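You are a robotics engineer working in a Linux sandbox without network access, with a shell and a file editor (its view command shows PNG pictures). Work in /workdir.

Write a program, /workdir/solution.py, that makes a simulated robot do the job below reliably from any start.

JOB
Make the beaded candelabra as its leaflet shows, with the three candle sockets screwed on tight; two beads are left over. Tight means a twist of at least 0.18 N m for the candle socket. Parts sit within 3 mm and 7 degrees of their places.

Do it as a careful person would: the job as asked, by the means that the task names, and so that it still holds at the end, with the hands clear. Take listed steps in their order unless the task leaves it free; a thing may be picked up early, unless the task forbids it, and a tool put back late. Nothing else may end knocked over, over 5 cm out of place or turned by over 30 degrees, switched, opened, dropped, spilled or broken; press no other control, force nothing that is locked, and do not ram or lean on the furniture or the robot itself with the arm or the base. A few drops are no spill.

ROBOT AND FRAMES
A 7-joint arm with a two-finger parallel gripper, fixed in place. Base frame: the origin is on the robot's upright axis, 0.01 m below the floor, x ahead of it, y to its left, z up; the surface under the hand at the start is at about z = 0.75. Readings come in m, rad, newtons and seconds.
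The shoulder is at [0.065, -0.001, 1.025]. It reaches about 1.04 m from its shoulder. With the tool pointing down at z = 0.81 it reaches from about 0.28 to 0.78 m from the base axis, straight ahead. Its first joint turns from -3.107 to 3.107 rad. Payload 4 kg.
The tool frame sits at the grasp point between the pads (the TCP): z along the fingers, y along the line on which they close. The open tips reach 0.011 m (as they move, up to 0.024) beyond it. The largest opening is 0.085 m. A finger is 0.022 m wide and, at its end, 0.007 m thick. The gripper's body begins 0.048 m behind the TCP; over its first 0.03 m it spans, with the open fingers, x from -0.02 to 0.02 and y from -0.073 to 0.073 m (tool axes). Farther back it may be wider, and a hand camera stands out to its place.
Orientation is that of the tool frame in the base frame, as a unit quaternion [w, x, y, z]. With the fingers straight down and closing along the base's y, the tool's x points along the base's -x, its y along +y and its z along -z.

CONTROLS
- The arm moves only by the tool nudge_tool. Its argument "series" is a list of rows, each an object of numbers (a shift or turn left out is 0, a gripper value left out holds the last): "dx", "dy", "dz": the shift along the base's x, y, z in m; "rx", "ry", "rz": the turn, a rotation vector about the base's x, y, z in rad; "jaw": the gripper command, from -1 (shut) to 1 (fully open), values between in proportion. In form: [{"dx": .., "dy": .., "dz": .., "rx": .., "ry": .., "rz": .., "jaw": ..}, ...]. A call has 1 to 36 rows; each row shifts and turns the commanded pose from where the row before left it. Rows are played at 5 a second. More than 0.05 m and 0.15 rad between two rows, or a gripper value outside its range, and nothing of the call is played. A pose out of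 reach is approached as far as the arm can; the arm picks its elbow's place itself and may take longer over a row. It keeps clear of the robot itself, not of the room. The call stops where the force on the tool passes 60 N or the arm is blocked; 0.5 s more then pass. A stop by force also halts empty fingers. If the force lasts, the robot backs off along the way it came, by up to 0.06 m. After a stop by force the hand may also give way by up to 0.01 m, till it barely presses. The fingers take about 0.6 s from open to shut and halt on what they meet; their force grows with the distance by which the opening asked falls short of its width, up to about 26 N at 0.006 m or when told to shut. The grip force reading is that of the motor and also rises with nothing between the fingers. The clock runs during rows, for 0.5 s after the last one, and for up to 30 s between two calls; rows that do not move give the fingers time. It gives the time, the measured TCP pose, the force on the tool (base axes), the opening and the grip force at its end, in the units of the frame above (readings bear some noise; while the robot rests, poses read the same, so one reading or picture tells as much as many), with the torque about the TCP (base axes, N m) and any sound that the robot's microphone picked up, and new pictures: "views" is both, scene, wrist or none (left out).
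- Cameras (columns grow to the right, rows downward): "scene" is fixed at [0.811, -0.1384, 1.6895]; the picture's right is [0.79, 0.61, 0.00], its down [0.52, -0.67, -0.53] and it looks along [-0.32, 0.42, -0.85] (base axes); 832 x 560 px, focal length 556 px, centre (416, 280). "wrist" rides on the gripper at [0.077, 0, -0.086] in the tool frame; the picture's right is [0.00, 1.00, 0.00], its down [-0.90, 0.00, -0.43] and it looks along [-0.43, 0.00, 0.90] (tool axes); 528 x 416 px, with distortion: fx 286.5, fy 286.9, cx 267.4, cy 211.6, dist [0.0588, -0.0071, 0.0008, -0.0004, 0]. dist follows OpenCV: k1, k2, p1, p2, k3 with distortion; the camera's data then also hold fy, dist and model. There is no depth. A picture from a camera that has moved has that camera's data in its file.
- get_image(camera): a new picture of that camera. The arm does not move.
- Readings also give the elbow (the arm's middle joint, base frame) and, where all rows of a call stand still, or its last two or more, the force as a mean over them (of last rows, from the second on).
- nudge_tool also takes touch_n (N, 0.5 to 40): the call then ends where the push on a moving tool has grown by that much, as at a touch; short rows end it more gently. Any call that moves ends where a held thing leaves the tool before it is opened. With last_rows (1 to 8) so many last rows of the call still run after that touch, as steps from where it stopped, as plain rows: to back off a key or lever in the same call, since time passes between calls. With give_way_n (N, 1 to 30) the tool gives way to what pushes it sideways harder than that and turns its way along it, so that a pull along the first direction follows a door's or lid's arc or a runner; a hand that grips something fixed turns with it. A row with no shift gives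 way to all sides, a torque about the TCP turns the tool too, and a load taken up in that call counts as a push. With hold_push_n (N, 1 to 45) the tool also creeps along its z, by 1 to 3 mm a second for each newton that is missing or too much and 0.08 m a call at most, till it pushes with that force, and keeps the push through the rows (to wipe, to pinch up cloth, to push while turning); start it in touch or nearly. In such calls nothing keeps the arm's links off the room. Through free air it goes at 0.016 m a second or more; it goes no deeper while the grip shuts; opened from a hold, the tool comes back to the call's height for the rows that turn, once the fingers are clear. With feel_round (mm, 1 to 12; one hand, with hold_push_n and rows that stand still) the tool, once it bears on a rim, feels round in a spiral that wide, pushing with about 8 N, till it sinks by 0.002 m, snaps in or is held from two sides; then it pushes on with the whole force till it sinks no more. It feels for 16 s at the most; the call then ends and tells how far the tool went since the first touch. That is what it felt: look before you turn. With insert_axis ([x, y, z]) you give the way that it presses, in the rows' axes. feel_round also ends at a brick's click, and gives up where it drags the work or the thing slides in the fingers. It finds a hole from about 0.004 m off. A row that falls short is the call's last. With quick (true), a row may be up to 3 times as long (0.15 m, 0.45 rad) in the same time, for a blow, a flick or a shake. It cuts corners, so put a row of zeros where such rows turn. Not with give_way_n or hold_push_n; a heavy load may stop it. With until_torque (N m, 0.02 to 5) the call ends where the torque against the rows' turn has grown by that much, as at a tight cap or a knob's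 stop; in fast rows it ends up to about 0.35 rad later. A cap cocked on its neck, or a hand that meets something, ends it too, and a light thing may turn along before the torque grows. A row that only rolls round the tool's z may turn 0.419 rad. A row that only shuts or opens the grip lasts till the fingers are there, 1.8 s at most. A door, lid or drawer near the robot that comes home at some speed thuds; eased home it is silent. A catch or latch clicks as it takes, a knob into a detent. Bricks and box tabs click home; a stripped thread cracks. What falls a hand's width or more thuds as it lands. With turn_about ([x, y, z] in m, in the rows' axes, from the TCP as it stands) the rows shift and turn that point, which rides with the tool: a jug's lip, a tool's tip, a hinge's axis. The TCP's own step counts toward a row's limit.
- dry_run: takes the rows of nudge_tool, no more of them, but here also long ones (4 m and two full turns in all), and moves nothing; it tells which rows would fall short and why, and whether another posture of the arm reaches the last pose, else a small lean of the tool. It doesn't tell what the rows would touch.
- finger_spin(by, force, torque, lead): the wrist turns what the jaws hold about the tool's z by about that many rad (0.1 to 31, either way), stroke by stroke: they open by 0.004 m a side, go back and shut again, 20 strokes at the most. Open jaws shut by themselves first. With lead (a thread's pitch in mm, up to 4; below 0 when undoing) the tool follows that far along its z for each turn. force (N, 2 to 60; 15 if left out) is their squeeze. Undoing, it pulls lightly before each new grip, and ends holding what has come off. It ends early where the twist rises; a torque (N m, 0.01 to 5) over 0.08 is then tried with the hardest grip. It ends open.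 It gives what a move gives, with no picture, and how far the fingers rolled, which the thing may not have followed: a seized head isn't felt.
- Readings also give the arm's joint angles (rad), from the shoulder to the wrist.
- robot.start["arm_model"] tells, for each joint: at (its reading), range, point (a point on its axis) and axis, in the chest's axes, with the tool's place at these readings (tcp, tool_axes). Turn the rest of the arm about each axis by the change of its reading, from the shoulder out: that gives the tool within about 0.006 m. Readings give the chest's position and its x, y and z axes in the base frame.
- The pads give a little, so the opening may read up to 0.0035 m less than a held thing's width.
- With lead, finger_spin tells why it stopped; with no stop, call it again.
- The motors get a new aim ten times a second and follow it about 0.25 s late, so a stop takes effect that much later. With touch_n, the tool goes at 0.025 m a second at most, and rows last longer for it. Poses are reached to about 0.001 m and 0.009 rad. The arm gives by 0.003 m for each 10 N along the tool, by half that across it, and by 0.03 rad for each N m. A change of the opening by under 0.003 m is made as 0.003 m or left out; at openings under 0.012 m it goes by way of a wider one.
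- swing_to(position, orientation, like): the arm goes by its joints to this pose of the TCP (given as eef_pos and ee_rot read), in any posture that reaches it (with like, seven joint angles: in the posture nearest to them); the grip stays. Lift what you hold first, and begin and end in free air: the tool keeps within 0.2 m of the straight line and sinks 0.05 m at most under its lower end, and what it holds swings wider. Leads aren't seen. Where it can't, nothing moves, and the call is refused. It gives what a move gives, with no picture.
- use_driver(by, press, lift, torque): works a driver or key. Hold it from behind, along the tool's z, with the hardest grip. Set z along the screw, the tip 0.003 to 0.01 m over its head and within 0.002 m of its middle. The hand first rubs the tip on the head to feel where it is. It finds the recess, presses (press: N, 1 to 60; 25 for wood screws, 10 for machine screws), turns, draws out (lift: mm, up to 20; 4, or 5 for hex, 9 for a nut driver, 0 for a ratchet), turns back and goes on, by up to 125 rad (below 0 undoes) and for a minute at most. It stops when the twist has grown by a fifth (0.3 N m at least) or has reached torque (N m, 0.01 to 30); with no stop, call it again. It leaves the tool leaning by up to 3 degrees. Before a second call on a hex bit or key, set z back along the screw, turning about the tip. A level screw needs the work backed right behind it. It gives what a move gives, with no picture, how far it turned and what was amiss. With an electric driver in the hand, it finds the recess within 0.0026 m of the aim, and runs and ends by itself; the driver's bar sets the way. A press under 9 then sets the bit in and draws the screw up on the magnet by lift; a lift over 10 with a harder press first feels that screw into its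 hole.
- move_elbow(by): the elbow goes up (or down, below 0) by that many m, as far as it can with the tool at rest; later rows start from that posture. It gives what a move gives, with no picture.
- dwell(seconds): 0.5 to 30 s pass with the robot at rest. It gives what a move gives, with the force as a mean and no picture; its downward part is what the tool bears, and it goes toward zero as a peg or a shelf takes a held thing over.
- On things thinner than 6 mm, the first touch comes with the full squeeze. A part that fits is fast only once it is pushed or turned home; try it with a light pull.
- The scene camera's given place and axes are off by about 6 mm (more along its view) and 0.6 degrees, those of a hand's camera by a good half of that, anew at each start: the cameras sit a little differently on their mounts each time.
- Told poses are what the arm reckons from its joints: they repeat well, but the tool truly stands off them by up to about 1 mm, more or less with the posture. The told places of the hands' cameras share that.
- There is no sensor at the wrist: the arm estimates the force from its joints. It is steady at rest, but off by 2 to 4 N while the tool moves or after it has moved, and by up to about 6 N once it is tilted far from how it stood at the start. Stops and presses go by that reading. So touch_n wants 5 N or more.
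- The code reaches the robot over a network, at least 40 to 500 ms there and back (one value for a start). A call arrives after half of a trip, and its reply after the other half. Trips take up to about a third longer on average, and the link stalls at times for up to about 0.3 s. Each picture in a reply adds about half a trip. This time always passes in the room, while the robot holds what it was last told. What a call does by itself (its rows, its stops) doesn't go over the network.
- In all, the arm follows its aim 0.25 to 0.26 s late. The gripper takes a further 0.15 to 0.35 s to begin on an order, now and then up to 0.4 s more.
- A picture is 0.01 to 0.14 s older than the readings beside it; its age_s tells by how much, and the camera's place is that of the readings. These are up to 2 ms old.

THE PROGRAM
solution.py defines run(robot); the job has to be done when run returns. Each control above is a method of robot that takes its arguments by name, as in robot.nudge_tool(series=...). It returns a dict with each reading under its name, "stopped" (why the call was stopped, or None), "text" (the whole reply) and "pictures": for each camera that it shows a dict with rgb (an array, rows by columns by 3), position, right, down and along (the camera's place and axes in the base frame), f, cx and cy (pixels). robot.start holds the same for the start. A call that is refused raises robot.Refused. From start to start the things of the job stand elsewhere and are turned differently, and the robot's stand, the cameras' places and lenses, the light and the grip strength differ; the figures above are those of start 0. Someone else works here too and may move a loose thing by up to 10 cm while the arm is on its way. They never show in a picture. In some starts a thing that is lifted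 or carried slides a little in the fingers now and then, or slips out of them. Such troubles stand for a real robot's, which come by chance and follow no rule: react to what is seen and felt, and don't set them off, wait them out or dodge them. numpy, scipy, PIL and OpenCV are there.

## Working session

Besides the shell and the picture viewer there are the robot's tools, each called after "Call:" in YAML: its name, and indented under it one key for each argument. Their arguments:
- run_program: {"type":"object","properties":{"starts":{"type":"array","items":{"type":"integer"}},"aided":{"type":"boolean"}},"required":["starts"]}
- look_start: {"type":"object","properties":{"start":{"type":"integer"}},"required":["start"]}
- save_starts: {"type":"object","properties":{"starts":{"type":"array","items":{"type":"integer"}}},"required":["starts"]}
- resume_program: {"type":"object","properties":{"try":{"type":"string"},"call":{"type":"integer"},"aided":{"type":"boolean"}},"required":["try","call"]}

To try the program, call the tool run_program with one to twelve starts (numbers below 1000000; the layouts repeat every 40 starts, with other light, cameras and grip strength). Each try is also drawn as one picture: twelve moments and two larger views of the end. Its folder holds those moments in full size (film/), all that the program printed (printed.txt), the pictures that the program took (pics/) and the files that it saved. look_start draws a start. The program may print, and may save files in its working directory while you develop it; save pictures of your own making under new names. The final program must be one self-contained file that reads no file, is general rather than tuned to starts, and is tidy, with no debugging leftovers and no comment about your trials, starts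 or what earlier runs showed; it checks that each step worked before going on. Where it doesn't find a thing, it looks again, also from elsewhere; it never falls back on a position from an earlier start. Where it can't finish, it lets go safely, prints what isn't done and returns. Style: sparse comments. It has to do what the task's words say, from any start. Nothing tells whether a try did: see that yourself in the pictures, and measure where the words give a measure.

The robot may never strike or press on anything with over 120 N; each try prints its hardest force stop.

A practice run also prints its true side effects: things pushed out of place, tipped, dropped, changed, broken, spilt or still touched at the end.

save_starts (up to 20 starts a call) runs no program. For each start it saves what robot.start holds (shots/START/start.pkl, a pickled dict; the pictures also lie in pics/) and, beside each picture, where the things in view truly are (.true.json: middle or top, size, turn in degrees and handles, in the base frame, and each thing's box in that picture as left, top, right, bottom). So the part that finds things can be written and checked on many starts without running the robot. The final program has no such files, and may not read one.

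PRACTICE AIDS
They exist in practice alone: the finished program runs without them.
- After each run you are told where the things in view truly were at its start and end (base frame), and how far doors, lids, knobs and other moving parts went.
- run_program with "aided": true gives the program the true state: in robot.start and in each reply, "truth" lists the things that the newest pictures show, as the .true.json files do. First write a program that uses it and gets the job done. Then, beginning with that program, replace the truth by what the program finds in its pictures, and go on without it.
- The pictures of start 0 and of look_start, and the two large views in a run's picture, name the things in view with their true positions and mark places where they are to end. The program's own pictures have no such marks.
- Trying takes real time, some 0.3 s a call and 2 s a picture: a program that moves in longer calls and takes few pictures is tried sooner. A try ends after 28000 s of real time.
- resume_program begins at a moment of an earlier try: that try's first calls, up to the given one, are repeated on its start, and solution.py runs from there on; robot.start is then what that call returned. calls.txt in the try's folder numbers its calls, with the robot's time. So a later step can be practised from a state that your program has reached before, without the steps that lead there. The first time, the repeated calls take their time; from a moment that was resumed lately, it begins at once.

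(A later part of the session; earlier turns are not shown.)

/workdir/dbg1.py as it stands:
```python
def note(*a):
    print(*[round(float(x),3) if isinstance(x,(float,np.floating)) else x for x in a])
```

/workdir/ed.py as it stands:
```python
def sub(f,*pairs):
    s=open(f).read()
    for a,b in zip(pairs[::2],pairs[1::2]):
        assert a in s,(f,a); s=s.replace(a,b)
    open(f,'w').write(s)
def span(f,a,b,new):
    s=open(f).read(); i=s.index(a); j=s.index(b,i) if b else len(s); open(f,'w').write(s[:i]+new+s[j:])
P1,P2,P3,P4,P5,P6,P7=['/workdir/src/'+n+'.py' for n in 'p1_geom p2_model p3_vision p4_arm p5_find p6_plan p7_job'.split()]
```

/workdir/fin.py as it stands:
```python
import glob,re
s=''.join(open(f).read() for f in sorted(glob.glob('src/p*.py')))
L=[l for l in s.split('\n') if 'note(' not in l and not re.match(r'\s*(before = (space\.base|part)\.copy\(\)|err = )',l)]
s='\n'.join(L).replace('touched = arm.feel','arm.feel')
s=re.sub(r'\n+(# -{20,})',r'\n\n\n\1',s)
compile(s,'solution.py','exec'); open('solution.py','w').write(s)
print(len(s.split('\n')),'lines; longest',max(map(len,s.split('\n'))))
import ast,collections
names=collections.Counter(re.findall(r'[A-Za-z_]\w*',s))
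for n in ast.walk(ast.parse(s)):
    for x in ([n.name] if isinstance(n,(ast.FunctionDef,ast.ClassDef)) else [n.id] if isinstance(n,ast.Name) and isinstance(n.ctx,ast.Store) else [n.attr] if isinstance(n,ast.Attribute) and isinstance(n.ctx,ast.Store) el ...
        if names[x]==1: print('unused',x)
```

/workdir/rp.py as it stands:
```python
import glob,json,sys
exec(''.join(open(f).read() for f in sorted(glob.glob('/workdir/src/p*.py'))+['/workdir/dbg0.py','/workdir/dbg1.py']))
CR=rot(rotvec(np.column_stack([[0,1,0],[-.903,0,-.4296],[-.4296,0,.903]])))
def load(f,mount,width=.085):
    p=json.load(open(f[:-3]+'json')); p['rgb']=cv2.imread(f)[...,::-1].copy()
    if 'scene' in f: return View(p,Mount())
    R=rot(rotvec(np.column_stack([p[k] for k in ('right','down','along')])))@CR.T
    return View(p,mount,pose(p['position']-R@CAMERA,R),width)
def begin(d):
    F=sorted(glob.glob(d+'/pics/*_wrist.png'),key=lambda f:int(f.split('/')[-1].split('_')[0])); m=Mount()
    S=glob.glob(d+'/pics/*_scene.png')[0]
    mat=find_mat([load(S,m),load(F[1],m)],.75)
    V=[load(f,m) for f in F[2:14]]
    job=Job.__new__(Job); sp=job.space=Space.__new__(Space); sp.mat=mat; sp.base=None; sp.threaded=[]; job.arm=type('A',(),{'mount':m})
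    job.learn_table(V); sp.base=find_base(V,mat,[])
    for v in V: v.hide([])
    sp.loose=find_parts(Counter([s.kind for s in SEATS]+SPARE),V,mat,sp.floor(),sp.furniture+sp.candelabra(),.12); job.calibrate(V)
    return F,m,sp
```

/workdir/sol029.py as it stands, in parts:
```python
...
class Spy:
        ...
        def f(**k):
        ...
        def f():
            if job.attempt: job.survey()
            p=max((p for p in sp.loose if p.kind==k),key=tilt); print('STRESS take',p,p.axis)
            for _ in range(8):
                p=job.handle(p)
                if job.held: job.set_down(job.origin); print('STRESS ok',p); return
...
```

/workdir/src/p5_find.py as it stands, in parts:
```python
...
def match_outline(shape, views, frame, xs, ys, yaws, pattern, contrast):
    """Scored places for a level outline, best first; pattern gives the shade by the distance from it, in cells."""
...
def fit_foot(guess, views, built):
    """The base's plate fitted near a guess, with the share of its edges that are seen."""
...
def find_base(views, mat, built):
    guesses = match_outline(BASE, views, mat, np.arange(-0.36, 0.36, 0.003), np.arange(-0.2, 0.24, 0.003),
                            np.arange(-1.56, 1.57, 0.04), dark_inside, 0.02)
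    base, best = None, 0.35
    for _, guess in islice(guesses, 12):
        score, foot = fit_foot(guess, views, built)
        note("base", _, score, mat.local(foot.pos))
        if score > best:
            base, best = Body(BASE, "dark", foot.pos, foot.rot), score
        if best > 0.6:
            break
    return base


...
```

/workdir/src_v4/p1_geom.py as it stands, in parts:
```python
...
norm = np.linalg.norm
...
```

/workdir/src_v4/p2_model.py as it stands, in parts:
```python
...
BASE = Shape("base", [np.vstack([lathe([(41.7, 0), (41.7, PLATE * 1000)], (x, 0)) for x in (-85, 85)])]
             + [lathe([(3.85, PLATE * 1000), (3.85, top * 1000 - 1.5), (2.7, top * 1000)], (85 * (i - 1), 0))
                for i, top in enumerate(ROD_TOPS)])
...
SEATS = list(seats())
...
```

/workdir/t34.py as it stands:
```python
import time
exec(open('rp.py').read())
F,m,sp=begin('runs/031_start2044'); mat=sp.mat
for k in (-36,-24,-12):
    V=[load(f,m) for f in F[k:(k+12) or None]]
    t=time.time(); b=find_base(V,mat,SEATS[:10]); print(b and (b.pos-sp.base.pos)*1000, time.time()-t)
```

```bash
cd /workdir && cat > t35.py <<'EOF'
import time,io,contextlib
exec(open('rp.py').read())
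for d in sorted(glob.glob(sys.argv[1])):
    try:
        with contextlib.redirect_stdout(io.StringIO()): F,m,sp=begin(d)
    except Exception as e: print(d,'ERR',e); continue
    mat=sp.mat
    P=np.array([json.load(open(f[:-3]+'json'))['position'] for f in F])
    starts=[i for i in range(2,len(F)-11) if norm(P[i:i+3]-P[2:5],axis=1).max()<0.04]
    for i in starts:
        V=[load(f,m) for f in F[i:i+12]]
        n=int(round(17*(i-2)/len(F)))
        G=list(islice(match_outline(BASE,V,mat,np.arange(-0.36,0.36,0.003),np.arange(-0.2,0.24,0.003),np.arange(-1.56,1.57,0.04),dark_inside,0.02),12))
        R=[fit_foot(g,V,SEATS[:n]) for s,g in G]
        ok=[norm(f.pos-sp.base.pos)<.004 for s,f in R]
        print(d[5:],i,n,'rank',ok.index(True) if any(ok) else None,'true',round(max([s for (s,f),o in zip(R,ok) if o],default=0),2),'false',round(max([s for (s,f),o in zip(R,ok) if not o],default=0),2),'scores',np.round([s for s,g in G[:3]],2),flush=True)
EOF
export OMP_NUM_THREADS=1 OPENBLAS_NUM_THREADS=1; (timeout 560 python t35.py 'runs/030*' > o1.txt 2>&1 &) ; timeout 560 python t35.py 'runs/031*' > o2.txt 2>&1; cat o1.txt o2.txt
```

```text
030_start1003 2 0 rank 0 true 0.81 false 0.44 scores [0.41 0.41 0.35]
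030_start1003 94 9 rank 0 true 0.72 false 0.3 scores [0.38 0.34 0.34]
030_start1003 142 13 rank 0 true 0.69 false 0.15 scores [0.38 0.29 0.25]
030_start143 2 0 rank 0 true 0.84 false 0.37 scores [0.41 0.35 0.34]
030_start143 22 2 rank 0 true 0.84 false 0.4 scores [0.41 0.34 0.34]
030_start143 135 12 rank 0 true 0.69 false 0.27 scores [0.35 0.34 0.28]
030_start287 2 0 rank 0 true 0.83 false 0.18 scores [0.39 0.37 0.33]
030_start287 143 14 rank 0 true 0.68 false 0.43 scores [0.39 0.27 0.27]
030_start394 2 0 rank 0 true 0.75 false 0.4 scores [0.38 0.3  0.3 ]
030_start394 42 4 rank 0 true 0.74 false 0.46 scores [0.39 0.34 0.32]
030_start421 2 0 rank 0 true 0.82 false 0.31 scores [0.42 0.31 0.31]
030_start421 27 3 rank 0 true 0.82 false 0.36 scores [0.42 0.32 0.3 ]
030_start530 2 0 rank 0 true 0.85 false 0.44 scores [0.42 0.3  0.3 ]
030_start530 48 4 rank 0 true 0.8 false 0.39 scores [0.41 0.31 0.29]
030_start530 134 12 rank 0 true 0.69 false 0.23 scores [0.36 0.35 0.28]
030_start666 2 0 rank 0 true 0.81 false 0.38 scores [0.42 0.34 0.33]
030_start666 50 5 rank 0 true 0.79 false 0.35 scores [0.41 0.32 0.31]
030_start666 113 11 rank 0 true 0.73 false 0.25 scores [0.38 0.3  0.27]
030_start757 2 0 rank 0 true 0.83 false 0.43 scores [0.4  0.32 0.31]
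030_start757 37 4 rank 0 true 0.83 false 0.52 scores [0.42 0.33 0.32]
030_start813 2 0 rank 0 true 0.82 false 0.35 scores [0.39 0.36 0.32]
030_start945 2 0 rank 0 true 0.83 false 0.32 scores [0.4  0.34 0.3 ]
031_start2001 2 0 rank 0 true 0.87 false 0.41 scores [0.39 0.35 0.31]
031_start2001 63 6 rank 0 true 0.84 false 0.47 scores [0.38 0.37 0.36]
031_start2044 2 0 rank 0 true 0.87 false 0.28 scores [0.39 0.33 0.32]
031_start2044 76 11 rank 1 true 0.79 false 0.33 scores [0.36 0.35 0.34]
031_start2085 2 0 rank 0 true 0.84 false 0.39 scores [0.4  0.34 0.32]
031_start2085 102 10 rank 0 true 0.73 false 0.33 scores [0.36 0.36 0.28]
031_start2126 2 0 rank 0 true 0.85 false 0.39 scores [0.43 0.35 0.3 ]
031_start2126 84 9 rank 0 true 0.73 false 0.36 scores [0.37 0.33 0.26]
031_start2168 2 0 rank 0 true 0.81 false 0.39 scores [0.4  0.29 0.27]
031_start2209 2 0 rank 0 true 0.86 false 0.4 scores [0.4  0.32 0.3 ]
031_start2209 27 2 rank 0 true 0.85 false 0.4 scores [0.39 0.33 0.3 ]
031_start2209 140 13 rank 0 true 0.7 false 0.44 scores [0.37 0.27 0.27]
031_start2252 2 0 rank 0 true 0.82 false 0.38 scores [0.38 0.34 0.33]
031_start2294 2 0 rank 0 true 0.87 false 0.28 scores [0.4  0.38 0.34]
031_start2338 2 0 rank 0 true 0.81 false 0.42 scores [0.42 0.33 0.32]
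031_start2379 2 0 rank 0 true 0.86 false 0.35 scores [0.37 0.3  0.29]
031_start2379 25 2 rank 0 true 0.85 false 0.38 scores [0.4  0.33 0.3 ]
031_start2379 101 9 rank 0 true 0.8 false 0.43 scores [0.35 0.34 0.28]
031_start2436 2 0 rank 0 true 0.85 false 0.17 scores [0.4  0.34 0.32]
031_start2436 59 5 rank 0 true 0.84 false 0.36 scores [0.39 0.38 0.32]
031_start2436 140 13 rank 0 true 0.73 false 0.24 scores [0.38 0.31 0.28]
031_start2478 2 0 rank 0 true 0.84 false 0.37 scores [0.42 0.34 0.31]
031_start2478 22 2 rank 0 true 0.81 false 0.39 scores [0.42 0.35 0.33]
```

```bash
cd /workdir && python - <<'EOF'
from ed import *
sub(P5,'base, best = None, 0.35','base, best = None, 0.54','if best > 0.6:','if best > 0.68:')
EOF
export OMP_NUM_THREADS=1 OPENBLAS_NUM_THREADS=1; python t34.py | tail -3; python fin.py && cp solution.py final_b.py && diff final_a.py final_b.py; ls runs | sed 's/.*start//' | sort -n | uniq | tr '\n' ' '
```

```text
base 0.423 0.155 [ 0.191 -0.119 -0.   ]
base 0.375 0.769 [0.001 0.045 0.   ]
[ 0.523  0.026 -0.42 ] 1.0417964458465576
1577 lines; longest 120
unused run
unused __str__
632c632
<     """Best place for a level outline; pattern gives the expected shade by the distance from it, in cells."""
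---
>     """Scored places for a level outline, best first; pattern gives the shade by the distance from it, in cells."""
646c646
<     best = -1.0, None
---
>     best, turns = np.full(sinks.shape, -1.0), np.zeros(sinks.shape)
652,655c652,655
<         if score.max() > best[0]:
<             i, j = np.unravel_index(score.argmax(), score.shape)
<             best = score.max(), frame.carry(Body(shape, "dark", [xs[i], ys[j], 0], rot(yaw * UP)))
<     return best
---
>         best, turns = np.maximum(best, score), np.where(score > best, yaw, turns)
>     peaks = np.argwhere(best == ndimage.maximum_filter(best, 15))
>     for i, j in peaks[np.argsort(-best[tuple(peaks.T)])]:
>         yield best[i, j], frame.carry(Body(shape, "dark", [xs[i], ys[j], 0], rot(turns[i, j] * UP)))
668,669c668,669
<     score, mat = match_outline(MAT, views, pose(height * UP, np.eye(3)), grid, grid, np.arange(0, np.pi, 0.04),
<                                dark_inside, 0.06)
---
>     score, mat = next(match_outline(MAT, views, pose(height * UP, np.eye(3)), grid, grid, np.arange(0, np.pi, 0.04),
>                                     dark_inside, 0.06))
675,677c675,676
< def find_base(views, mat, built):
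<     guess = match_outline(BASE, views, mat, np.arange(-0.36, 0.36, 0.003), np.arange(-0.2, 0.24, 0.003),
<                           np.arange(-1.56, 1.57, 0.04), dark_inside, 0.02)[1]
---
> def fit_foot(guess, views, built):
>     """The base's plate fitted near a guess, with the share of its edges that are seen."""
684,685c683,696
<     foot = max(trials, key=lambda trial: support(trial, views))
<     return Body(BASE, "dark", foot.pos, foot.rot) if support(foot, views) > 0.35 else None
---
>     return max(((support(foot, views), foot) for foot in trials), key=lambda fit: fit[0])
> 
> 
> def find_base(views, mat, built):
>     guesses = match_outline(BASE, views, mat, np.arange(-0.36, 0.36, 0.003), np.arange(-0.2, 0.24, 0.003),
>                             np.arange(-1.56, 1.57, 0.04), dark_inside, 0.02)
>     base, best = None, 0.54
>     for _, guess in islice(guesses, 12):
>         score, foot = fit_foot(guess, views, built)
>         if score > best:
>             base, best = Body(BASE, "dark", foot.pos, foot.rot), score
>         if best > 0.68:
>             break
>     return base
689,690c700,701
<     score, tray = match_outline(TRAY, views, mat, np.arange(0.38, 0.85, 0.002), np.arange(-0.25, 0.55, 0.002),
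<                                 np.arange(-0.3, 0.31, 0.02), bright_line, 0.01)
---
>     score, tray = next(match_outline(TRAY, views, mat, np.arange(0.38, 0.85, 0.002), np.arange(-0.25, 0.55, 0.002),
>                                      np.arange(-0.3, 0.31, 0.02), bright_line, 0.01))
0 1 2 3 4 5 6 7 8 9 10 11 12 13 14 15 16 17 18 19 20 21 22 23 24 25 26 27 28 29 30 31 32 33 34 35 36 37 38 39 143 287 394 421 530 666 757 813 945 1003 2001 2044 2085 2126 2168 2209 2252 2294 2338 2379 2436 2478 
```

Call:
run_program:
  starts: [2044,3000,3042,3091,3135,3176,3217,3260,3302,3344,3387,3428]
  aided: false

```text
start 2044: the program ran to its end; ended at 1964 s after 829 calls; force stops 0; side effects: none; picture: runs/032_start2044/film.png
truly, at the start (base frame, m): teal saucer bead middle [0.306, 0.608, 0.749], turned 130.0 degrees; pink ball bead middle [0.454, 0.545, 0.757], turned -46.0 degrees; cream barrel bead middle [0.181, 0.493, 0.76], turned -46.0 degrees; drip pan middle [0.647, 0.365, 0.747], turned 33.0 degrees; purple barrel bead middle [0.195, 0.554, 0.76], turned -135.0 degrees; cream saucer bead middle [0.231, 0.439, 0.749], turned -46.0 degrees; teal ball bead middle [0.394, 0.584, 0.757], turned 13.0 degrees; pink saucer bead middle [0.345, 0.548, 0.749], turned -46.0 degrees; cream ball bead middle [0.397, 0.491, 0.757], turned -46.0 degrees; drip pan middle [0.61, 0.053, 0.747], turned -136.0 degrees; teal saucer bead middle [0.288, 0.491, 0.749], turned -46.0 degrees; pink ball bead middle [0.338, 0.663, 0.757], turned 123.0 degrees; cream barrel bead middle [0.292, 0.403, 0.76], turned -113.0 degrees; drip pan middle [0.622, 0.173, 0.747], turned -70.0 degrees; candle socket middle [0.46, 0.185, 0.755], turned -137.0 degrees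; candle socket middle [0.595, 0.415, 0.755], turned 117.0 degrees
truly, at the end (base frame, m): teal saucer bead middle [0.587, 0.301, 0.771], turned 42.0 degrees; pink ball bead middle [0.47, 0.424, 0.796], turned 53.0 degrees; drip pan middle [0.528, 0.363, 0.905], turned 74.0 degrees; purple barrel bead middle [0.528, 0.363, 0.782], turned 134.0 degrees; cream saucer bead middle [0.527, 0.363, 0.809], turned -168.0 degrees; teal ball bead middle [0.528, 0.362, 0.834], turned 18.0 degrees; pink saucer bead middle [0.528, 0.363, 0.858], turned 123.0 degrees; cream ball bead middle [0.528, 0.362, 0.883], turned -164.0 degrees; drip pan middle [0.469, 0.424, 0.856], turned -110.0 degrees; teal saucer bead middle [0.469, 0.424, 0.771], turned 9.0 degrees; pink ball bead middle [0.587, 0.301, 0.796], turned 39.0 degrees; cream barrel bead middle [0.47, 0.425, 0.831], turned -26.0 degrees; drip pan middle [0.587, 0.302, 0.856], turned -35.0 degrees; candle socket middle [0.469, 0.424, 0.873], turned 39.0 degrees; candle socket middle [0.528, 0.363, 0.922], turned -180.0 degrees; candle socket middle [0.587, 0.301, 0.873], turned -178.0 degrees
Trying again: the fingers did not close on the gold drip pan
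Trying again: stopped in row 9: the held thing left the tool; the commanded pose is now the measured one
The candelabra is built.

start 3000: the program ran to its end; ended at 1768 s after 816 calls; force stops 0; side effects: none; picture: runs/032_start3000/film.png
truly, at the start (base frame, m): teal saucer bead middle [0.297, 0.577, 0.752], turned -40.0 degrees; pink ball bead middle [0.464, 0.54, 0.76], turned -40.0 degrees; cream barrel bead middle [0.185, 0.452, 0.763], turned 152.0 degrees; drip pan middle [0.664, 0.398, 0.75], turned -11.0 degrees; purple barrel bead middle [0.236, 0.49, 0.763], turned 157.0 degrees; cream saucer bead middle [0.255, 0.409, 0.752], turned -40.0 degrees; teal ball bead middle [0.406, 0.586, 0.76], turned -40.0 degrees; pink saucer bead middle [0.356, 0.53, 0.752], turned -40.0 degrees; cream ball bead middle [0.414, 0.507, 0.76], turned -128.0 degrees; drip pan middle [0.7, 0.041, 0.75], turned -97.0 degrees; teal saucer bead middle [0.306, 0.467, 0.752], turned -40.0 degrees; pink ball bead middle [0.343, 0.613, 0.76], turned 176.0 degrees; cream barrel bead middle [0.315, 0.363, 0.763], turned -40.0 degrees; drip pan middle [0.637, 0.133, 0.75], turned -132.0 degrees; candle socket middle [0.849, 0.257, 0.758], turned -139.0 degrees; candle socket middle [0.531, 0.21, 0.758], turned 40.0 degrees
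truly, at the end (base frame, m): teal saucer bead middle [0.623, 0.313, 0.774], turned -39.0 degrees; pink ball bead middle [0.623, 0.313, 0.799], turned -31.0 degrees; cream barrel bead middle [0.623, 0.312, 0.834], turned 140.0 degrees; drip pan middle [0.492, 0.422, 0.859], turned -156.0 degrees; purple barrel bead middle [0.558, 0.368, 0.785], turned 142.0 degrees; cream saucer bead middle [0.558, 0.368, 0.812], turned -29.0 degrees; teal ball bead middle [0.557, 0.367, 0.837], turned -140.0 degrees; pink saucer bead middle [0.557, 0.367, 0.861], turned -155.0 degrees; cream ball bead middle [0.558, 0.367, 0.886], turned -124.0 degrees; drip pan middle [0.558, 0.367, 0.908], turned -40.0 degrees; teal saucer bead middle [0.493, 0.422, 0.774], turned -28.0 degrees; pink ball bead middle [0.493, 0.422, 0.799], turned 173.0 degrees; cream barrel bead middle [0.492, 0.422, 0.834], turned -145.0 degrees; drip pan middle [0.623, 0.313, 0.859], turned -96.0 degrees; candle socket middle [0.558, 0.367, 0.925], turned -176.0 degrees; candle socket middle [0.493, 0.422, 0.876], turned -12.0 degrees
Trying again: the gold drip pan is no longer where it was
The candelabra is built.

start 3042: the program ran to its end; ended at 1917 s after 846 calls; force stops 0; side effects: none; picture: runs/032_start3042/film.png
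truly, at the start (base frame, m): teal saucer bead middle [0.244, 0.622, 0.759], turned -42.0 degrees; pink ball bead middle [0.41, 0.579, 0.767], turned -42.0 degrees; cream barrel bead middle [0.166, 0.532, 0.77], turned -59.0 degrees; drip pan middle [0.621, 0.269, 0.757], turned -109.0 degrees; purple barrel bead middle [0.193, 0.596, 0.77], turned 57.0 degrees; cream saucer bead middle [0.197, 0.455, 0.759], turned -42.0 degrees; teal ball bead middle [0.353, 0.627, 0.767], turned -42.0 degrees; pink saucer bead middle [0.301, 0.573, 0.759], turned -42.0 degrees; cream ball bead middle [0.346, 0.505, 0.767], turned 167.0 degrees; drip pan middle [0.768, 0.203, 0.757], turned 66.0 degrees; teal saucer bead middle [0.249, 0.512, 0.759], turned -42.0 degrees; pink ball bead middle [0.277, 0.681, 0.767], turned 176.0 degrees; cream barrel bead middle [0.255, 0.407, 0.77], turned -42.0 degrees; drip pan middle [0.42, 0.273, 0.757], turned 165.0 degrees; candle socket middle [0.48, 0.172, 0.765], turned -173.0 degrees; candle socket middle [0.517, 0.271, 0.765], turned 12.0 degrees
truly, at the end (base frame, m): teal saucer bead middle [0.563, 0.348, 0.781], turned 147.0 degrees; pink ball bead middle [0.436, 0.461, 0.806], turned -63.0 degrees; cream barrel bead middle [0.563, 0.349, 0.841], turned 168.0 degrees; drip pan middle [0.563, 0.349, 0.866], turned 172.0 degrees; purple barrel bead middle [0.499, 0.405, 0.792], turned 65.0 degrees; cream saucer bead middle [0.499, 0.404, 0.819], turned -52.0 degrees; teal ball bead middle [0.499, 0.405, 0.844], turned -167.0 degrees; pink saucer bead middle [0.499, 0.405, 0.868], turned -158.0 degrees; cream ball bead middle [0.499, 0.405, 0.893], turned 159.0 degrees; drip pan middle [0.499, 0.405, 0.915], turned 55.0 degrees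; teal saucer bead middle [0.436, 0.462, 0.781], turned 43.0 degrees; pink ball bead middle [0.563, 0.349, 0.806], turned 34.0 degrees; cream barrel bead middle [0.436, 0.462, 0.841], turned 41.0 degrees; drip pan middle [0.435, 0.462, 0.866], turned 161.0 degrees; candle socket middle [0.436, 0.462, 0.883], turned -135.0 degrees; candle socket middle [0.562, 0.348, 0.883], turned -60.0 degrees
Trying again: stopped in row 30: the held thing left the tool; the commanded pose is now the measured one
Trying again: the gold socket has slid in the fingers
The candelabra is built.

start 3091: the program ran to its end; ended at 2133 s after 1321 calls; force stops 0; side effects: none; picture: runs/032_start3091/film.png
truly, at the start (base frame, m): teal saucer bead middle [0.327, 0.462, 0.768], turned -50.0 degrees; pink ball bead middle [0.485, 0.397, 0.775], turned -50.0 degrees; cream barrel bead middle [0.179, 0.372, 0.778], turned 83.0 degrees; drip pan middle [0.614, -0.03, 0.765], turned 40.0 degrees; purple barrel bead middle [0.269, 0.413, 0.778], turned -50.0 degrees; cream saucer bead middle [0.25, 0.292, 0.768], turned -177.0 degrees; teal ball bead middle [0.416, 0.465, 0.775], turned -59.0 degrees; pink saucer bead middle [0.377, 0.406, 0.768], turned -50.0 degrees; cream ball bead middle [0.426, 0.346, 0.775], turned -50.0 degrees; drip pan middle [0.77, 0.06, 0.765], turned 100.0 degrees; teal saucer bead middle [0.317, 0.353, 0.768], turned -50.0 degrees; pink ball bead middle [0.386, 0.511, 0.775], turned -50.0 degrees; cream barrel bead middle [0.295, 0.226, 0.778], turned -29.0 degrees; drip pan middle [0.632, 0.249, 0.765], turned -40.0 degrees; candle socket middle [0.598, 0.044, 0.773], turned -86.0 degrees; candle socket middle [0.417, 0.082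, 0.773], turned 58.0 degrees
truly, at the end (base frame, m): teal saucer bead middle [0.601, 0.145, 0.79], turned -65.0 degrees; pink ball bead middle [0.493, 0.277, 0.814], turned -147.0 degrees; cream barrel bead middle [0.601, 0.145, 0.849], turned -52.0 degrees; drip pan middle [0.493, 0.277, 0.874], turned -24.0 degrees; purple barrel bead middle [0.547, 0.211, 0.8], turned -65.0 degrees; cream saucer bead middle [0.547, 0.211, 0.828], turned 65.0 degrees; teal ball bead middle [0.548, 0.211, 0.852], turned -177.0 degrees; pink saucer bead middle [0.547, 0.211, 0.876], turned -166.0 degrees; cream ball bead middle [0.547, 0.211, 0.901], turned -160.0 degrees; drip pan middle [0.547, 0.211, 0.923], turned -29.0 degrees; teal saucer bead middle [0.493, 0.276, 0.79], turned -166.0 degrees; pink ball bead middle [0.601, 0.145, 0.814], turned -166.0 degrees; cream barrel bead middle [0.493, 0.277, 0.849], turned -28.0 degrees; drip pan middle [0.601, 0.146, 0.874], turned -122.0 degrees; candle socket middle [0.601, 0.145, 0.891], turned -147.0 degrees; candle socket middle [0.493, 0.276, 0.891], turned -47.0 degrees
Trying again: the purple barrel is no longer where it was
The candelabra is built.

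start 3135: the program ran to its end; ended at 1757 s after 810 calls; force stops 0; side effects: none; picture: runs/032_start3135/film.png
truly, at the start (base frame, m): teal saucer bead middle [0.527, 0.09, 0.765], turned 153.0 degrees; pink ball bead middle [0.566, -0.055, 0.773], turned 157.0 degrees; cream barrel bead middle [0.335, 0.081, 0.776], turned -144.0 degrees; drip pan middle [0.511, -0.47, 0.763], turned 79.0 degrees; purple barrel bead middle [0.45, 0.096, 0.776], turned 37.0 degrees; cream saucer bead middle [0.342, 0.017, 0.765], turned -56.0 degrees; teal ball bead middle [0.565, 0.012, 0.773], turned -78.0 degrees; pink saucer bead middle [0.509, 0.018, 0.765], turned -93.0 degrees; cream ball bead middle [0.502, -0.059, 0.773], turned -93.0 degrees; drip pan middle [0.456, -0.569, 0.763], turned -54.0 degrees; teal saucer bead middle [0.428, 0.02, 0.765], turned -93.0 degrees; pink ball bead middle [0.588, 0.088, 0.773], turned -93.0 degrees; cream barrel bead middle [0.35, -0.048, 0.776], turned -93.0 degrees; drip pan middle [0.319, -0.439, 0.763], turned -67.0 degrees; candle socket middle [0.57, -0.52, 0.77], turned -105.0 degrees; candle socket middle [0.317, -0.235, 0.77], turned -73.0 degrees
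truly, at the end (base frame, m): teal saucer bead middle [0.493, -0.327, 0.787], turned 132.0 degrees; pink ball bead middle [0.503, -0.157, 0.812], turned 54.0 degrees; cream barrel bead middle [0.502, -0.157, 0.846], turned -57.0 degrees; drip pan middle [0.493, -0.326, 0.871], turned 22.0 degrees; purple barrel bead middle [0.498, -0.242, 0.798], turned -2.0 degrees; cream saucer bead middle [0.498, -0.242, 0.825], turned 19.0 degrees; teal ball bead middle [0.498, -0.242, 0.85], turned -78.0 degrees; pink saucer bead middle [0.498, -0.242, 0.874], turned 158.0 degrees; cream ball bead middle [0.498, -0.242, 0.898], turned 131.0 degrees; drip pan middle [0.498, -0.242, 0.92], turned -101.0 degrees; teal saucer bead middle [0.503, -0.158, 0.787], turned 172.0 degrees; pink ball bead middle [0.493, -0.327, 0.812], turned -85.0 degrees; cream barrel bead middle [0.493, -0.327, 0.846], turned -85.0 degrees; drip pan middle [0.502, -0.157, 0.871], turned -114.0 degrees; candle socket middle [0.498, -0.242, 0.938], turned -78.0 degrees; candle socket middle [0.503, -0.157, 0.889], turned -107.0 degrees
Trying again: stopped in row 13: the held thing left the tool; the commanded pose is now the measured one
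The candelabra is built.

start 3176: the program ran to its end; ended at 2866 s after 1518 calls; force stops 0; side effects: none; picture: runs/032_start3176/film.png
truly, at the start (base frame, m): teal saucer bead middle [0.164, 0.639, 0.757], turned -42.0 degrees; pink ball bead middle [0.33, 0.597, 0.765], turned -42.0 degrees; cream barrel bead middle [0.092, 0.519, 0.768], turned -129.0 degrees; drip pan middle [0.576, 0.319, 0.755], turned -76.0 degrees; purple barrel bead middle [0.114, 0.582, 0.768], turned -42.0 degrees; cream saucer bead middle [0.129, 0.467, 0.757], turned -41.0 degrees; teal ball bead middle [0.273, 0.645, 0.765], turned -42.0 degrees; pink saucer bead middle [0.221, 0.591, 0.757], turned -42.0 degrees; cream ball bead middle [0.278, 0.538, 0.765], turned -42.0 degrees; drip pan middle [0.537, 0.063, 0.755], turned 102.0 degrees; teal saucer bead middle [0.169, 0.53, 0.757], turned -42.0 degrees; pink ball bead middle [0.174, 0.741, 0.755], turned 78.0 degrees; cream barrel bead middle [0.174, 0.425, 0.768], turned -42.0 degrees; drip pan middle [0.312, 0.291, 0.755], turned 90.0 degrees; candle socket middle [0.538, 0.221, 0.762], turned 78.0 degrees; candle socket middle [0.393, 0.263, 0.762], turned 101.0 degrees
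truly, at the end (base frame, m): teal saucer bead middle [0.481, 0.363, 0.779], turned -79.0 degrees; pink ball bead middle [0.356, 0.478, 0.804], turned 38.0 degrees; cream barrel bead middle [0.481, 0.364, 0.838], turned 70.0 degrees; drip pan middle [0.418, 0.421, 0.912], turned -88.0 degrees; purple barrel bead middle [0.419, 0.422, 0.79], turned 32.0 degrees; cream saucer bead middle [0.419, 0.421, 0.817], turned -90.0 degrees; teal ball bead middle [0.419, 0.422, 0.841], turned 26.0 degrees; pink saucer bead middle [0.419, 0.421, 0.866], turned -93.0 degrees; cream ball bead middle [0.419, 0.421, 0.89], turned 122.0 degrees; drip pan middle [0.481, 0.363, 0.863], turned 146.0 degrees; teal saucer bead middle [0.356, 0.479, 0.779], turned 51.0 degrees; pink ball bead middle [0.481, 0.364, 0.804], turned -101.0 degrees; cream barrel bead middle [0.356, 0.478, 0.838], turned -90.0 degrees; drip pan middle [0.356, 0.479, 0.863], turned -173.0 degrees; candle socket middle [0.481, 0.364, 0.881], turned -35.0 degrees; candle socket middle [0.356, 0.479, 0.881], turned 65.0 degrees
Trying again: the cream ball is no longer where it was
The candelabra is built.

start 3217: the program ran to its end; ended at 1808 s after 774 calls; force stops 0; side effects: none; picture: runs/032_start3217/film.png
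truly, at the start (base frame, m): teal saucer bead middle [0.272, 0.536, 0.759], turned -46.0 degrees; pink ball bead middle [0.434, 0.481, 0.767], turned -46.0 degrees; cream barrel bead middle [0.146, 0.41, 0.77], turned -135.0 degrees; drip pan middle [0.682, 0.209, 0.757], turned 54.0 degrees; purple barrel bead middle [0.186, 0.489, 0.77], turned -19.0 degrees; cream saucer bead middle [0.212, 0.374, 0.759], turned -46.0 degrees; teal ball bead middle [0.381, 0.533, 0.767], turned -46.0 degrees; pink saucer bead middle [0.325, 0.483, 0.759], turned -46.0 degrees; cream ball bead middle [0.377, 0.427, 0.767], turned -46.0 degrees; drip pan middle [0.702, -0.035, 0.755], turned 174.0 degrees; teal saucer bead middle [0.269, 0.426, 0.759], turned -46.0 degrees; pink ball bead middle [0.328, 0.589, 0.767], turned -46.0 degrees; cream barrel bead middle [0.24, 0.301, 0.77], turned 99.0 degrees; drip pan middle [0.585, 0.109, 0.757], turned 81.0 degrees; candle socket middle [0.501, 0.166, 0.764], turned -101.0 degrees; candle socket middle [0.523, 0.016, 0.764], turned 180.0 degrees
truly, at the end (base frame, m): teal saucer bead middle [0.567, 0.237, 0.781], turned -51.0 degrees; pink ball bead middle [0.451, 0.361, 0.806], turned -36.0 degrees; cream barrel bead middle [0.567, 0.237, 0.841], turned -149.0 degrees; drip pan middle [0.509, 0.299, 0.914], turned -27.0 degrees; purple barrel bead middle [0.509, 0.299, 0.792], turned -139.0 degrees; cream saucer bead middle [0.508, 0.299, 0.819], turned -72.0 degrees; teal ball bead middle [0.509, 0.299, 0.844], turned -169.0 degrees; pink saucer bead middle [0.509, 0.299, 0.868], turned -52.0 degrees; cream ball bead middle [0.509, 0.299, 0.892], turned -161.0 degrees; drip pan middle [0.567, 0.237, 0.866], turned -119.0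 degrees; teal saucer bead middle [0.451, 0.361, 0.781], turned -169.0 degrees; pink ball bead middle [0.567, 0.237, 0.806], turned -67.0 degrees; cream barrel bead middle [0.451, 0.361, 0.841], turned -20.0 degrees; drip pan middle [0.451, 0.361, 0.866], turned 11.0 degrees; candle socket middle [0.451, 0.361, 0.883], turned -117.0 degrees; candle socket middle [0.567, 0.237, 0.883], turned -45.0 degrees
Trying again: the cream barrel is no longer where it was
The candelabra is built.

start 3260: the program ran to its end; ended at 2174 s after 1126 calls; force stops 1, the hardest at 60 N; side effects: none; picture: runs/032_start3260/film.png
truly, at the start (base frame, m): teal saucer bead middle [0.491, 0.192, 0.761], turned -149.0 degrees; pink ball bead middle [0.595, 0.033, 0.768], turned -85.0 degrees; cream barrel bead middle [0.352, 0.143, 0.771], turned -82.0 degrees; drip pan middle [0.617, -0.331, 0.758], turned -74.0 degrees; purple barrel bead middle [0.396, 0.201, 0.771], turned -30.0 degrees; cream saucer bead middle [0.355, 0.089, 0.761], turned -85.0 degrees; teal ball bead middle [0.586, 0.107, 0.768], turned -85.0 degrees; pink saucer bead middle [0.495, 0.107, 0.761], turned -177.0 degrees; cream ball bead middle [0.533, 0.025, 0.768], turned -139.0 degrees; drip pan middle [0.547, -0.5, 0.758], turned -152.0 degrees; teal saucer bead middle [0.432, 0.094, 0.761], turned -85.0 degrees; pink ball bead middle [0.58, 0.184, 0.768], turned -85.0 degrees; cream barrel bead middle [0.39, 0.012, 0.771], turned -176.0 degrees; drip pan middle [0.429, -0.334, 0.758], turned -10.0 degrees; candle socket middle [0.708, -0.392, 0.756], turned -18.0 degrees; candle socket middle [0.366, -0.235, 0.766], turned 103.0 degrees
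truly, at the end (base frame, m): teal saucer bead middle [0.546, -0.24, 0.783], turned 104.0 degrees; pink ball bead middle [0.532, -0.07, 0.807], turned 179.0 degrees; cream barrel bead middle [0.532, -0.07, 0.842], turned -78.0 degrees; drip pan middle [0.546, -0.24, 0.867], turned -33.0 degrees; purple barrel bead middle [0.539, -0.155, 0.793], turned -139.0 degrees; cream saucer bead middle [0.54, -0.154, 0.821], turned -44.0 degrees; teal ball bead middle [0.54, -0.154, 0.845], turned -76.0 degrees; pink saucer bead middle [0.54, -0.154, 0.87], turned 179.0 degrees; cream ball bead middle [0.54, -0.155, 0.894], turned 118.0 degrees; drip pan middle [0.54, -0.154, 0.916], turned -79.0 degrees; teal saucer bead middle [0.532, -0.07, 0.783], turned 170.0 degrees; pink ball bead middle [0.547, -0.24, 0.807], turned 156.0 degrees; cream barrel bead middle [0.547, -0.239, 0.842], turned 104.0 degrees; drip pan middle [0.533, -0.07, 0.867], turned 15.0 degrees; candle socket middle [0.539, -0.155, 0.934], turned 134.0 degrees; candle socket middle [0.532, -0.07, 0.885], turned -79.0 degrees
Trying again: stopped in row 5: the held thing left the tool; the commanded pose is now the measured one
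Trying again: the fingers did not close on the gold drip pan
Trying again: stopped in row 7: the held thing left the tool; the commanded pose is now the measured one
The candelabra is built.

start 3302: the program ran to its end; ended at 1693 s after 753 calls; force stops 0; side effects: none; picture: runs/032_start3302/film.png
truly, at the start (base frame, m): teal saucer bead middle [0.509, 0.338, 0.749], turned -16.0 degrees; pink ball bead middle [0.585, 0.176, 0.756], turned -87.0 degrees; cream barrel bead middle [0.356, 0.342, 0.759], turned 50.0 degrees; drip pan middle [0.609, -0.179, 0.746], turned 7.0 degrees; purple barrel bead middle [0.41, 0.324, 0.759], turned 173.0 degrees; cream saucer bead middle [0.347, 0.24, 0.749], turned -87.0 degrees; teal ball bead middle [0.579, 0.251, 0.756], turned -87.0 degrees; pink saucer bead middle [0.505, 0.249, 0.749], turned -87.0 degrees; cream ball bead middle [0.527, 0.152, 0.756], turned -89.0 degrees; drip pan middle [0.47, -0.291, 0.746], turned 84.0 degrees; teal saucer bead middle [0.424, 0.242, 0.749], turned -87.0 degrees; pink ball bead middle [0.569, 0.361, 0.756], turned -4.0 degrees; cream barrel bead middle [0.345, 0.18, 0.759], turned -12.0 degrees; drip pan middle [0.655, -0.262, 0.746], turned -160.0 degrees; candle socket middle [0.621, -0.006, 0.754], turned -21.0 degrees; candle socket middle [0.384, -0.139, 0.754], turned -112.0 degrees
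truly, at the end (base frame, m): teal saucer bead middle [0.529, -0.095, 0.771], turned -55.0 degrees; pink ball bead middle [0.519, 0.075, 0.795], turned -2.0 degrees; cream barrel bead middle [0.529, -0.094, 0.83], turned 12.0 degrees; drip pan middle [0.528, -0.095, 0.855], turned 38.0 degrees; purple barrel bead middle [0.524, -0.01, 0.781], turned 126.0 degrees; cream saucer bead middle [0.524, -0.01, 0.809], turned 150.0 degrees; teal ball bead middle [0.524, -0.01, 0.833], turned -95.0 degrees; pink saucer bead middle [0.524, -0.009, 0.858], turned -103.0 degrees; cream ball bead middle [0.524, -0.009, 0.882], turned 47.0 degrees; drip pan middle [0.519, 0.075, 0.855], turned 108.0 degrees; teal saucer bead middle [0.519, 0.075, 0.771], turned -139.0 degrees; pink ball bead middle [0.529, -0.094, 0.795], turned -22.0 degrees; cream barrel bead middle [0.519, 0.075, 0.83], turned -54.0 degrees; drip pan middle [0.524, -0.01, 0.904], turned 121.0 degrees; candle socket middle [0.528, -0.095, 0.873], turned 152.0 degrees; candle socket middle [0.519, 0.075, 0.873], turned -88.0 degrees
The candelabra is built.

start 3344: the program ran to its end; ended at 2073 s after 1011 calls; force stops 0; side effects: none; picture: runs/032_start3344/film.png
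truly, at the start (base frame, m): teal saucer bead middle [0.31, 0.609, 0.768], turned -49.0 degrees; pink ball bead middle [0.451, 0.511, 0.775], turned 59.0 degrees; cream barrel bead middle [0.19, 0.523, 0.778], turned -71.0 degrees; drip pan middle [0.524, 0.17, 0.765], turned 80.0 degrees; purple barrel bead middle [0.23, 0.549, 0.778], turned -65.0 degrees; cream saucer bead middle [0.242, 0.45, 0.768], turned -49.0 degrees; teal ball bead middle [0.403, 0.596, 0.775], turned 50.0 degrees; pink saucer bead middle [0.361, 0.554, 0.768], turned -49.0 degrees; cream ball bead middle [0.393, 0.481, 0.775], turned 60.0 degrees; drip pan middle [0.819, 0.141, 0.765], turned 176.0 degrees; teal saucer bead middle [0.301, 0.499, 0.768], turned -49.0 degrees; pink ball bead middle [0.355, 0.679, 0.775], turned -163.0 degrees; cream barrel bead middle [0.293, 0.395, 0.778], turned -49.0 degrees; drip pan middle [0.63, 0.214, 0.765], turned -64.0 degrees; candle socket middle [0.593, 0.457, 0.773], turned 56.0 degrees; candle socket middle [0.594, 0.114, 0.773], turned -69.0 degrees
truly, at the end (base frame, m): teal saucer bead middle [0.59, 0.296, 0.79], turned 176.0 degrees; pink ball bead middle [0.48, 0.426, 0.814], turned 164.0 degrees; cream barrel bead middle [0.59, 0.296, 0.849], turned -97.0 degrees; drip pan middle [0.48, 0.426, 0.874], turned -163.0 degrees; purple barrel bead middle [0.535, 0.361, 0.8], turned -68.0 degrees; cream saucer bead middle [0.535, 0.361, 0.828], turned -68.0 degrees; teal ball bead middle [0.535, 0.36, 0.852], turned 28.0 degrees; pink saucer bead middle [0.535, 0.361, 0.877], turned -175.0 degrees; cream ball bead middle [0.535, 0.361, 0.901], turned 48.0 degrees; drip pan middle [0.534, 0.361, 0.923], turned -88.0 degrees; teal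 saucer bead middle [0.48, 0.425, 0.79], turned -87.0 degrees; pink ball bead middle [0.59, 0.296, 0.814], turned -143.0 degrees; cream barrel bead middle [0.479, 0.425, 0.849], turned 36.0 degrees; drip pan middle [0.59, 0.296, 0.874], turned -153.0 degrees; candle socket middle [0.59, 0.296, 0.892], turned 20.0 degrees; candle socket middle [0.48, 0.425, 0.892], turned 50.0 degrees
The candelabra is built.

start 3387: the program ran to its end; ended at 2045 s after 962 calls; force stops 0; side effects: none; picture: runs/032_start3387/film.png
truly, at the start (base frame, m): teal saucer bead middle [0.295, 0.588, 0.755], turned -43.0 degrees; pink ball bead middle [0.462, 0.516, 0.762], turned 36.0 degrees; cream barrel bead middle [0.176, 0.462, 0.765], turned 23.0 degrees; drip pan middle [0.718, 0.297, 0.752], turned -127.0 degrees; purple barrel bead middle [0.214, 0.494, 0.765], turned 144.0 degrees; cream saucer bead middle [0.228, 0.395, 0.755], turned 108.0 degrees; teal ball bead middle [0.404, 0.591, 0.762], turned -43.0 degrees; pink saucer bead middle [0.351, 0.538, 0.755], turned -43.0 degrees; cream ball bead middle [0.406, 0.484, 0.762], turned -43.0 degrees; drip pan middle [0.745, 0.032, 0.751], turned 49.0 degrees; teal saucer bead middle [0.317, 0.48, 0.755], turned 164.0 degrees; pink ball bead middle [0.32, 0.656, 0.762], turned -140.0 degrees; cream barrel bead middle [0.298, 0.381, 0.765], turned 104.0 degrees; drip pan middle [0.626, 0.195, 0.752], turned -49.0 degrees; candle socket middle [0.631, 0.393, 0.76], turned 91.0 degrees; candle socket middle [0.442, 0.253, 0.76], turned 67.0 degrees
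truly, at the end (base frame, m): teal saucer bead middle [0.606, 0.306, 0.777], turned -151.0 degrees; pink ball bead middle [0.482, 0.422, 0.801], turned 42.0 degrees; cream barrel bead middle [0.606, 0.306, 0.836], turned -108.0 degrees; drip pan middle [0.544, 0.364, 0.91], turned -143.0 degrees; purple barrel bead middle [0.544, 0.364, 0.787], turned 122.0 degrees; cream saucer bead middle [0.545, 0.365, 0.815], turned 108.0 degrees; teal ball bead middle [0.544, 0.364, 0.839], turned -156.0 degrees; pink saucer bead middle [0.544, 0.364, 0.863], turned -51.0 degrees; cream ball bead middle [0.544, 0.364, 0.888], turned -38.0 degrees; drip pan middle [0.606, 0.306, 0.861], turned 29.0 degrees; teal saucer bead middle [0.483, 0.422, 0.777], turned 73.0 degrees; pink ball bead middle [0.605, 0.306, 0.801], turned 103.0 degrees; cream barrel bead middle [0.482, 0.423, 0.836], turned 108.0 degrees; drip pan middle [0.483, 0.423, 0.861], turned -120.0 degrees; candle socket middle [0.606, 0.306, 0.878], turned -28.0 degrees; candle socket middle [0.482, 0.422, 0.878], turned -137.0 degrees
Trying again: the cream barrel has slid in the fingers
Trying again: the gold socket has slid in the fingers
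Trying again: the gold socket has slid in the fingers
The candelabra is built.

start 3428: the program ran to its end; ended at 2641 s after 1353 calls; force stops 0; side effects: none; picture: runs/032_start3428/film.png
truly, at the start (base frame, m): teal saucer bead middle [0.506, 0.267, 0.757], turned 72.0 degrees; pink ball bead middle [0.579, 0.128, 0.765], turned -88.0 degrees; cream barrel bead middle [0.362, 0.253, 0.768], turned -90.0 degrees; drip pan middle [0.338, -0.13, 0.755], turned 172.0 degrees; purple barrel bead middle [0.42, 0.275, 0.768], turned -88.0 degrees; cream saucer bead middle [0.343, 0.197, 0.757], turned -88.0 degrees; teal ball bead middle [0.575, 0.202, 0.765], turned -88.0 degrees; pink saucer bead middle [0.501, 0.202, 0.757], turned -88.0 degrees; cream ball bead middle [0.484, 0.148, 0.765], turned -93.0 degrees; drip pan middle [0.525, -0.397, 0.755], turned 175.0 degrees; teal saucer bead middle [0.42, 0.198, 0.757], turned -88.0 degrees; pink ball bead middle [0.573, 0.279, 0.765], turned -88.0 degrees; cream barrel bead middle [0.348, 0.122, 0.768], turned -88.0 degrees; drip pan middle [0.419, -0.171, 0.755], turned -85.0 degrees; candle socket middle [0.573, -0.234, 0.762], turned -34.0 degrees; candle socket middle [0.497, -0.219, 0.762], turned -54.0 degrees
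truly, at the end (base frame, m): teal saucer bead middle [0.515, -0.142, 0.779], turned -28.0 degrees; pink ball bead middle [0.513, 0.028, 0.804], turned -111.0 degrees; cream barrel bead middle [0.515, -0.142, 0.838], turned 132.0 degrees; drip pan middle [0.513, 0.028, 0.863], turned -146.0 degrees; purple barrel bead middle [0.514, -0.057, 0.79], turned -115.0 degrees; cream saucer bead middle [0.514, -0.057, 0.817], turned 136.0 degrees; teal ball bead middle [0.514, -0.057, 0.842], turned -102.0 degrees; pink saucer bead middle [0.514, -0.056, 0.866], turned 148.0 degrees; cream ball bead middle [0.515, -0.057, 0.89], turned -118.0 degrees; drip pan middle [0.514, -0.056, 0.912], turned 110.0 degrees; teal saucer bead middle [0.514, 0.028, 0.779], turned -140.0 degrees; pink ball bead middle [0.515, -0.142, 0.804], turned -113.0 degrees; cream barrel bead middle [0.513, 0.028, 0.838], turned -14.0 degrees; drip pan middle [0.515, -0.142, 0.863], turned -29.0 degrees; candle socket middle [0.514, -0.057, 0.93], turned -62.0 degrees; candle socket middle [0.515, -0.142, 0.881], turned -51.0 degrees
The candelabra is built.
```

```bash
cd /workdir && cat t32.py && python t32.py 'runs/032*'; ls runs/032_start3260; grep -n -i "60 N\|passed\|blocked" runs/032_start3260/calls.txt | head; head -5 runs/032_start3260/calls.txt
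```

```text
import glob,cv2,numpy as np,sys
T=[]
for d in sorted(glob.glob(sys.argv[1])):
    im=cv2.imread(sorted(glob.glob(d+'/film/*'))[-1]); h=cv2.cvtColor(im,cv2.COLOR_BGR2HSV)
    m=((h[...,0]>14)&(h[...,0]<30)&(h[...,1]>140)&(h[...,2]>110)).astype(np.float32); m[:,:150]=0; m[:,490:]=0; m[300:]=0
    y,x=np.unravel_index(cv2.GaussianBlur(m,(0,0),20).argmax(),m.shape); x=int(np.clip(x,90,550)); y=int(np.clip(y,60,250))
    t=cv2.resize(im[y-60:y+150,x-80:x+90],None,fx=2,fy=2,interpolation=cv2.INTER_CUBIC); cv2.putText(t,d[14:],(5,20),0,.7,(0,255,255),2); T.append(t)
while len(T)%5: T.append(T[0]*0)
cv2.imwrite('v/a.png',np.vstack([np.hstack(T[i:i+5]) for i in range(0,len(T),5)]))
calls.txt
film
film.png
pics
printed.txt
solution.py
1 0.8 s nudge_tool
2 1.8 s nudge_tool
3 4.5 s nudge_tool
4 7.4 s nudge_tool
5 8.5 s nudge_tool
```

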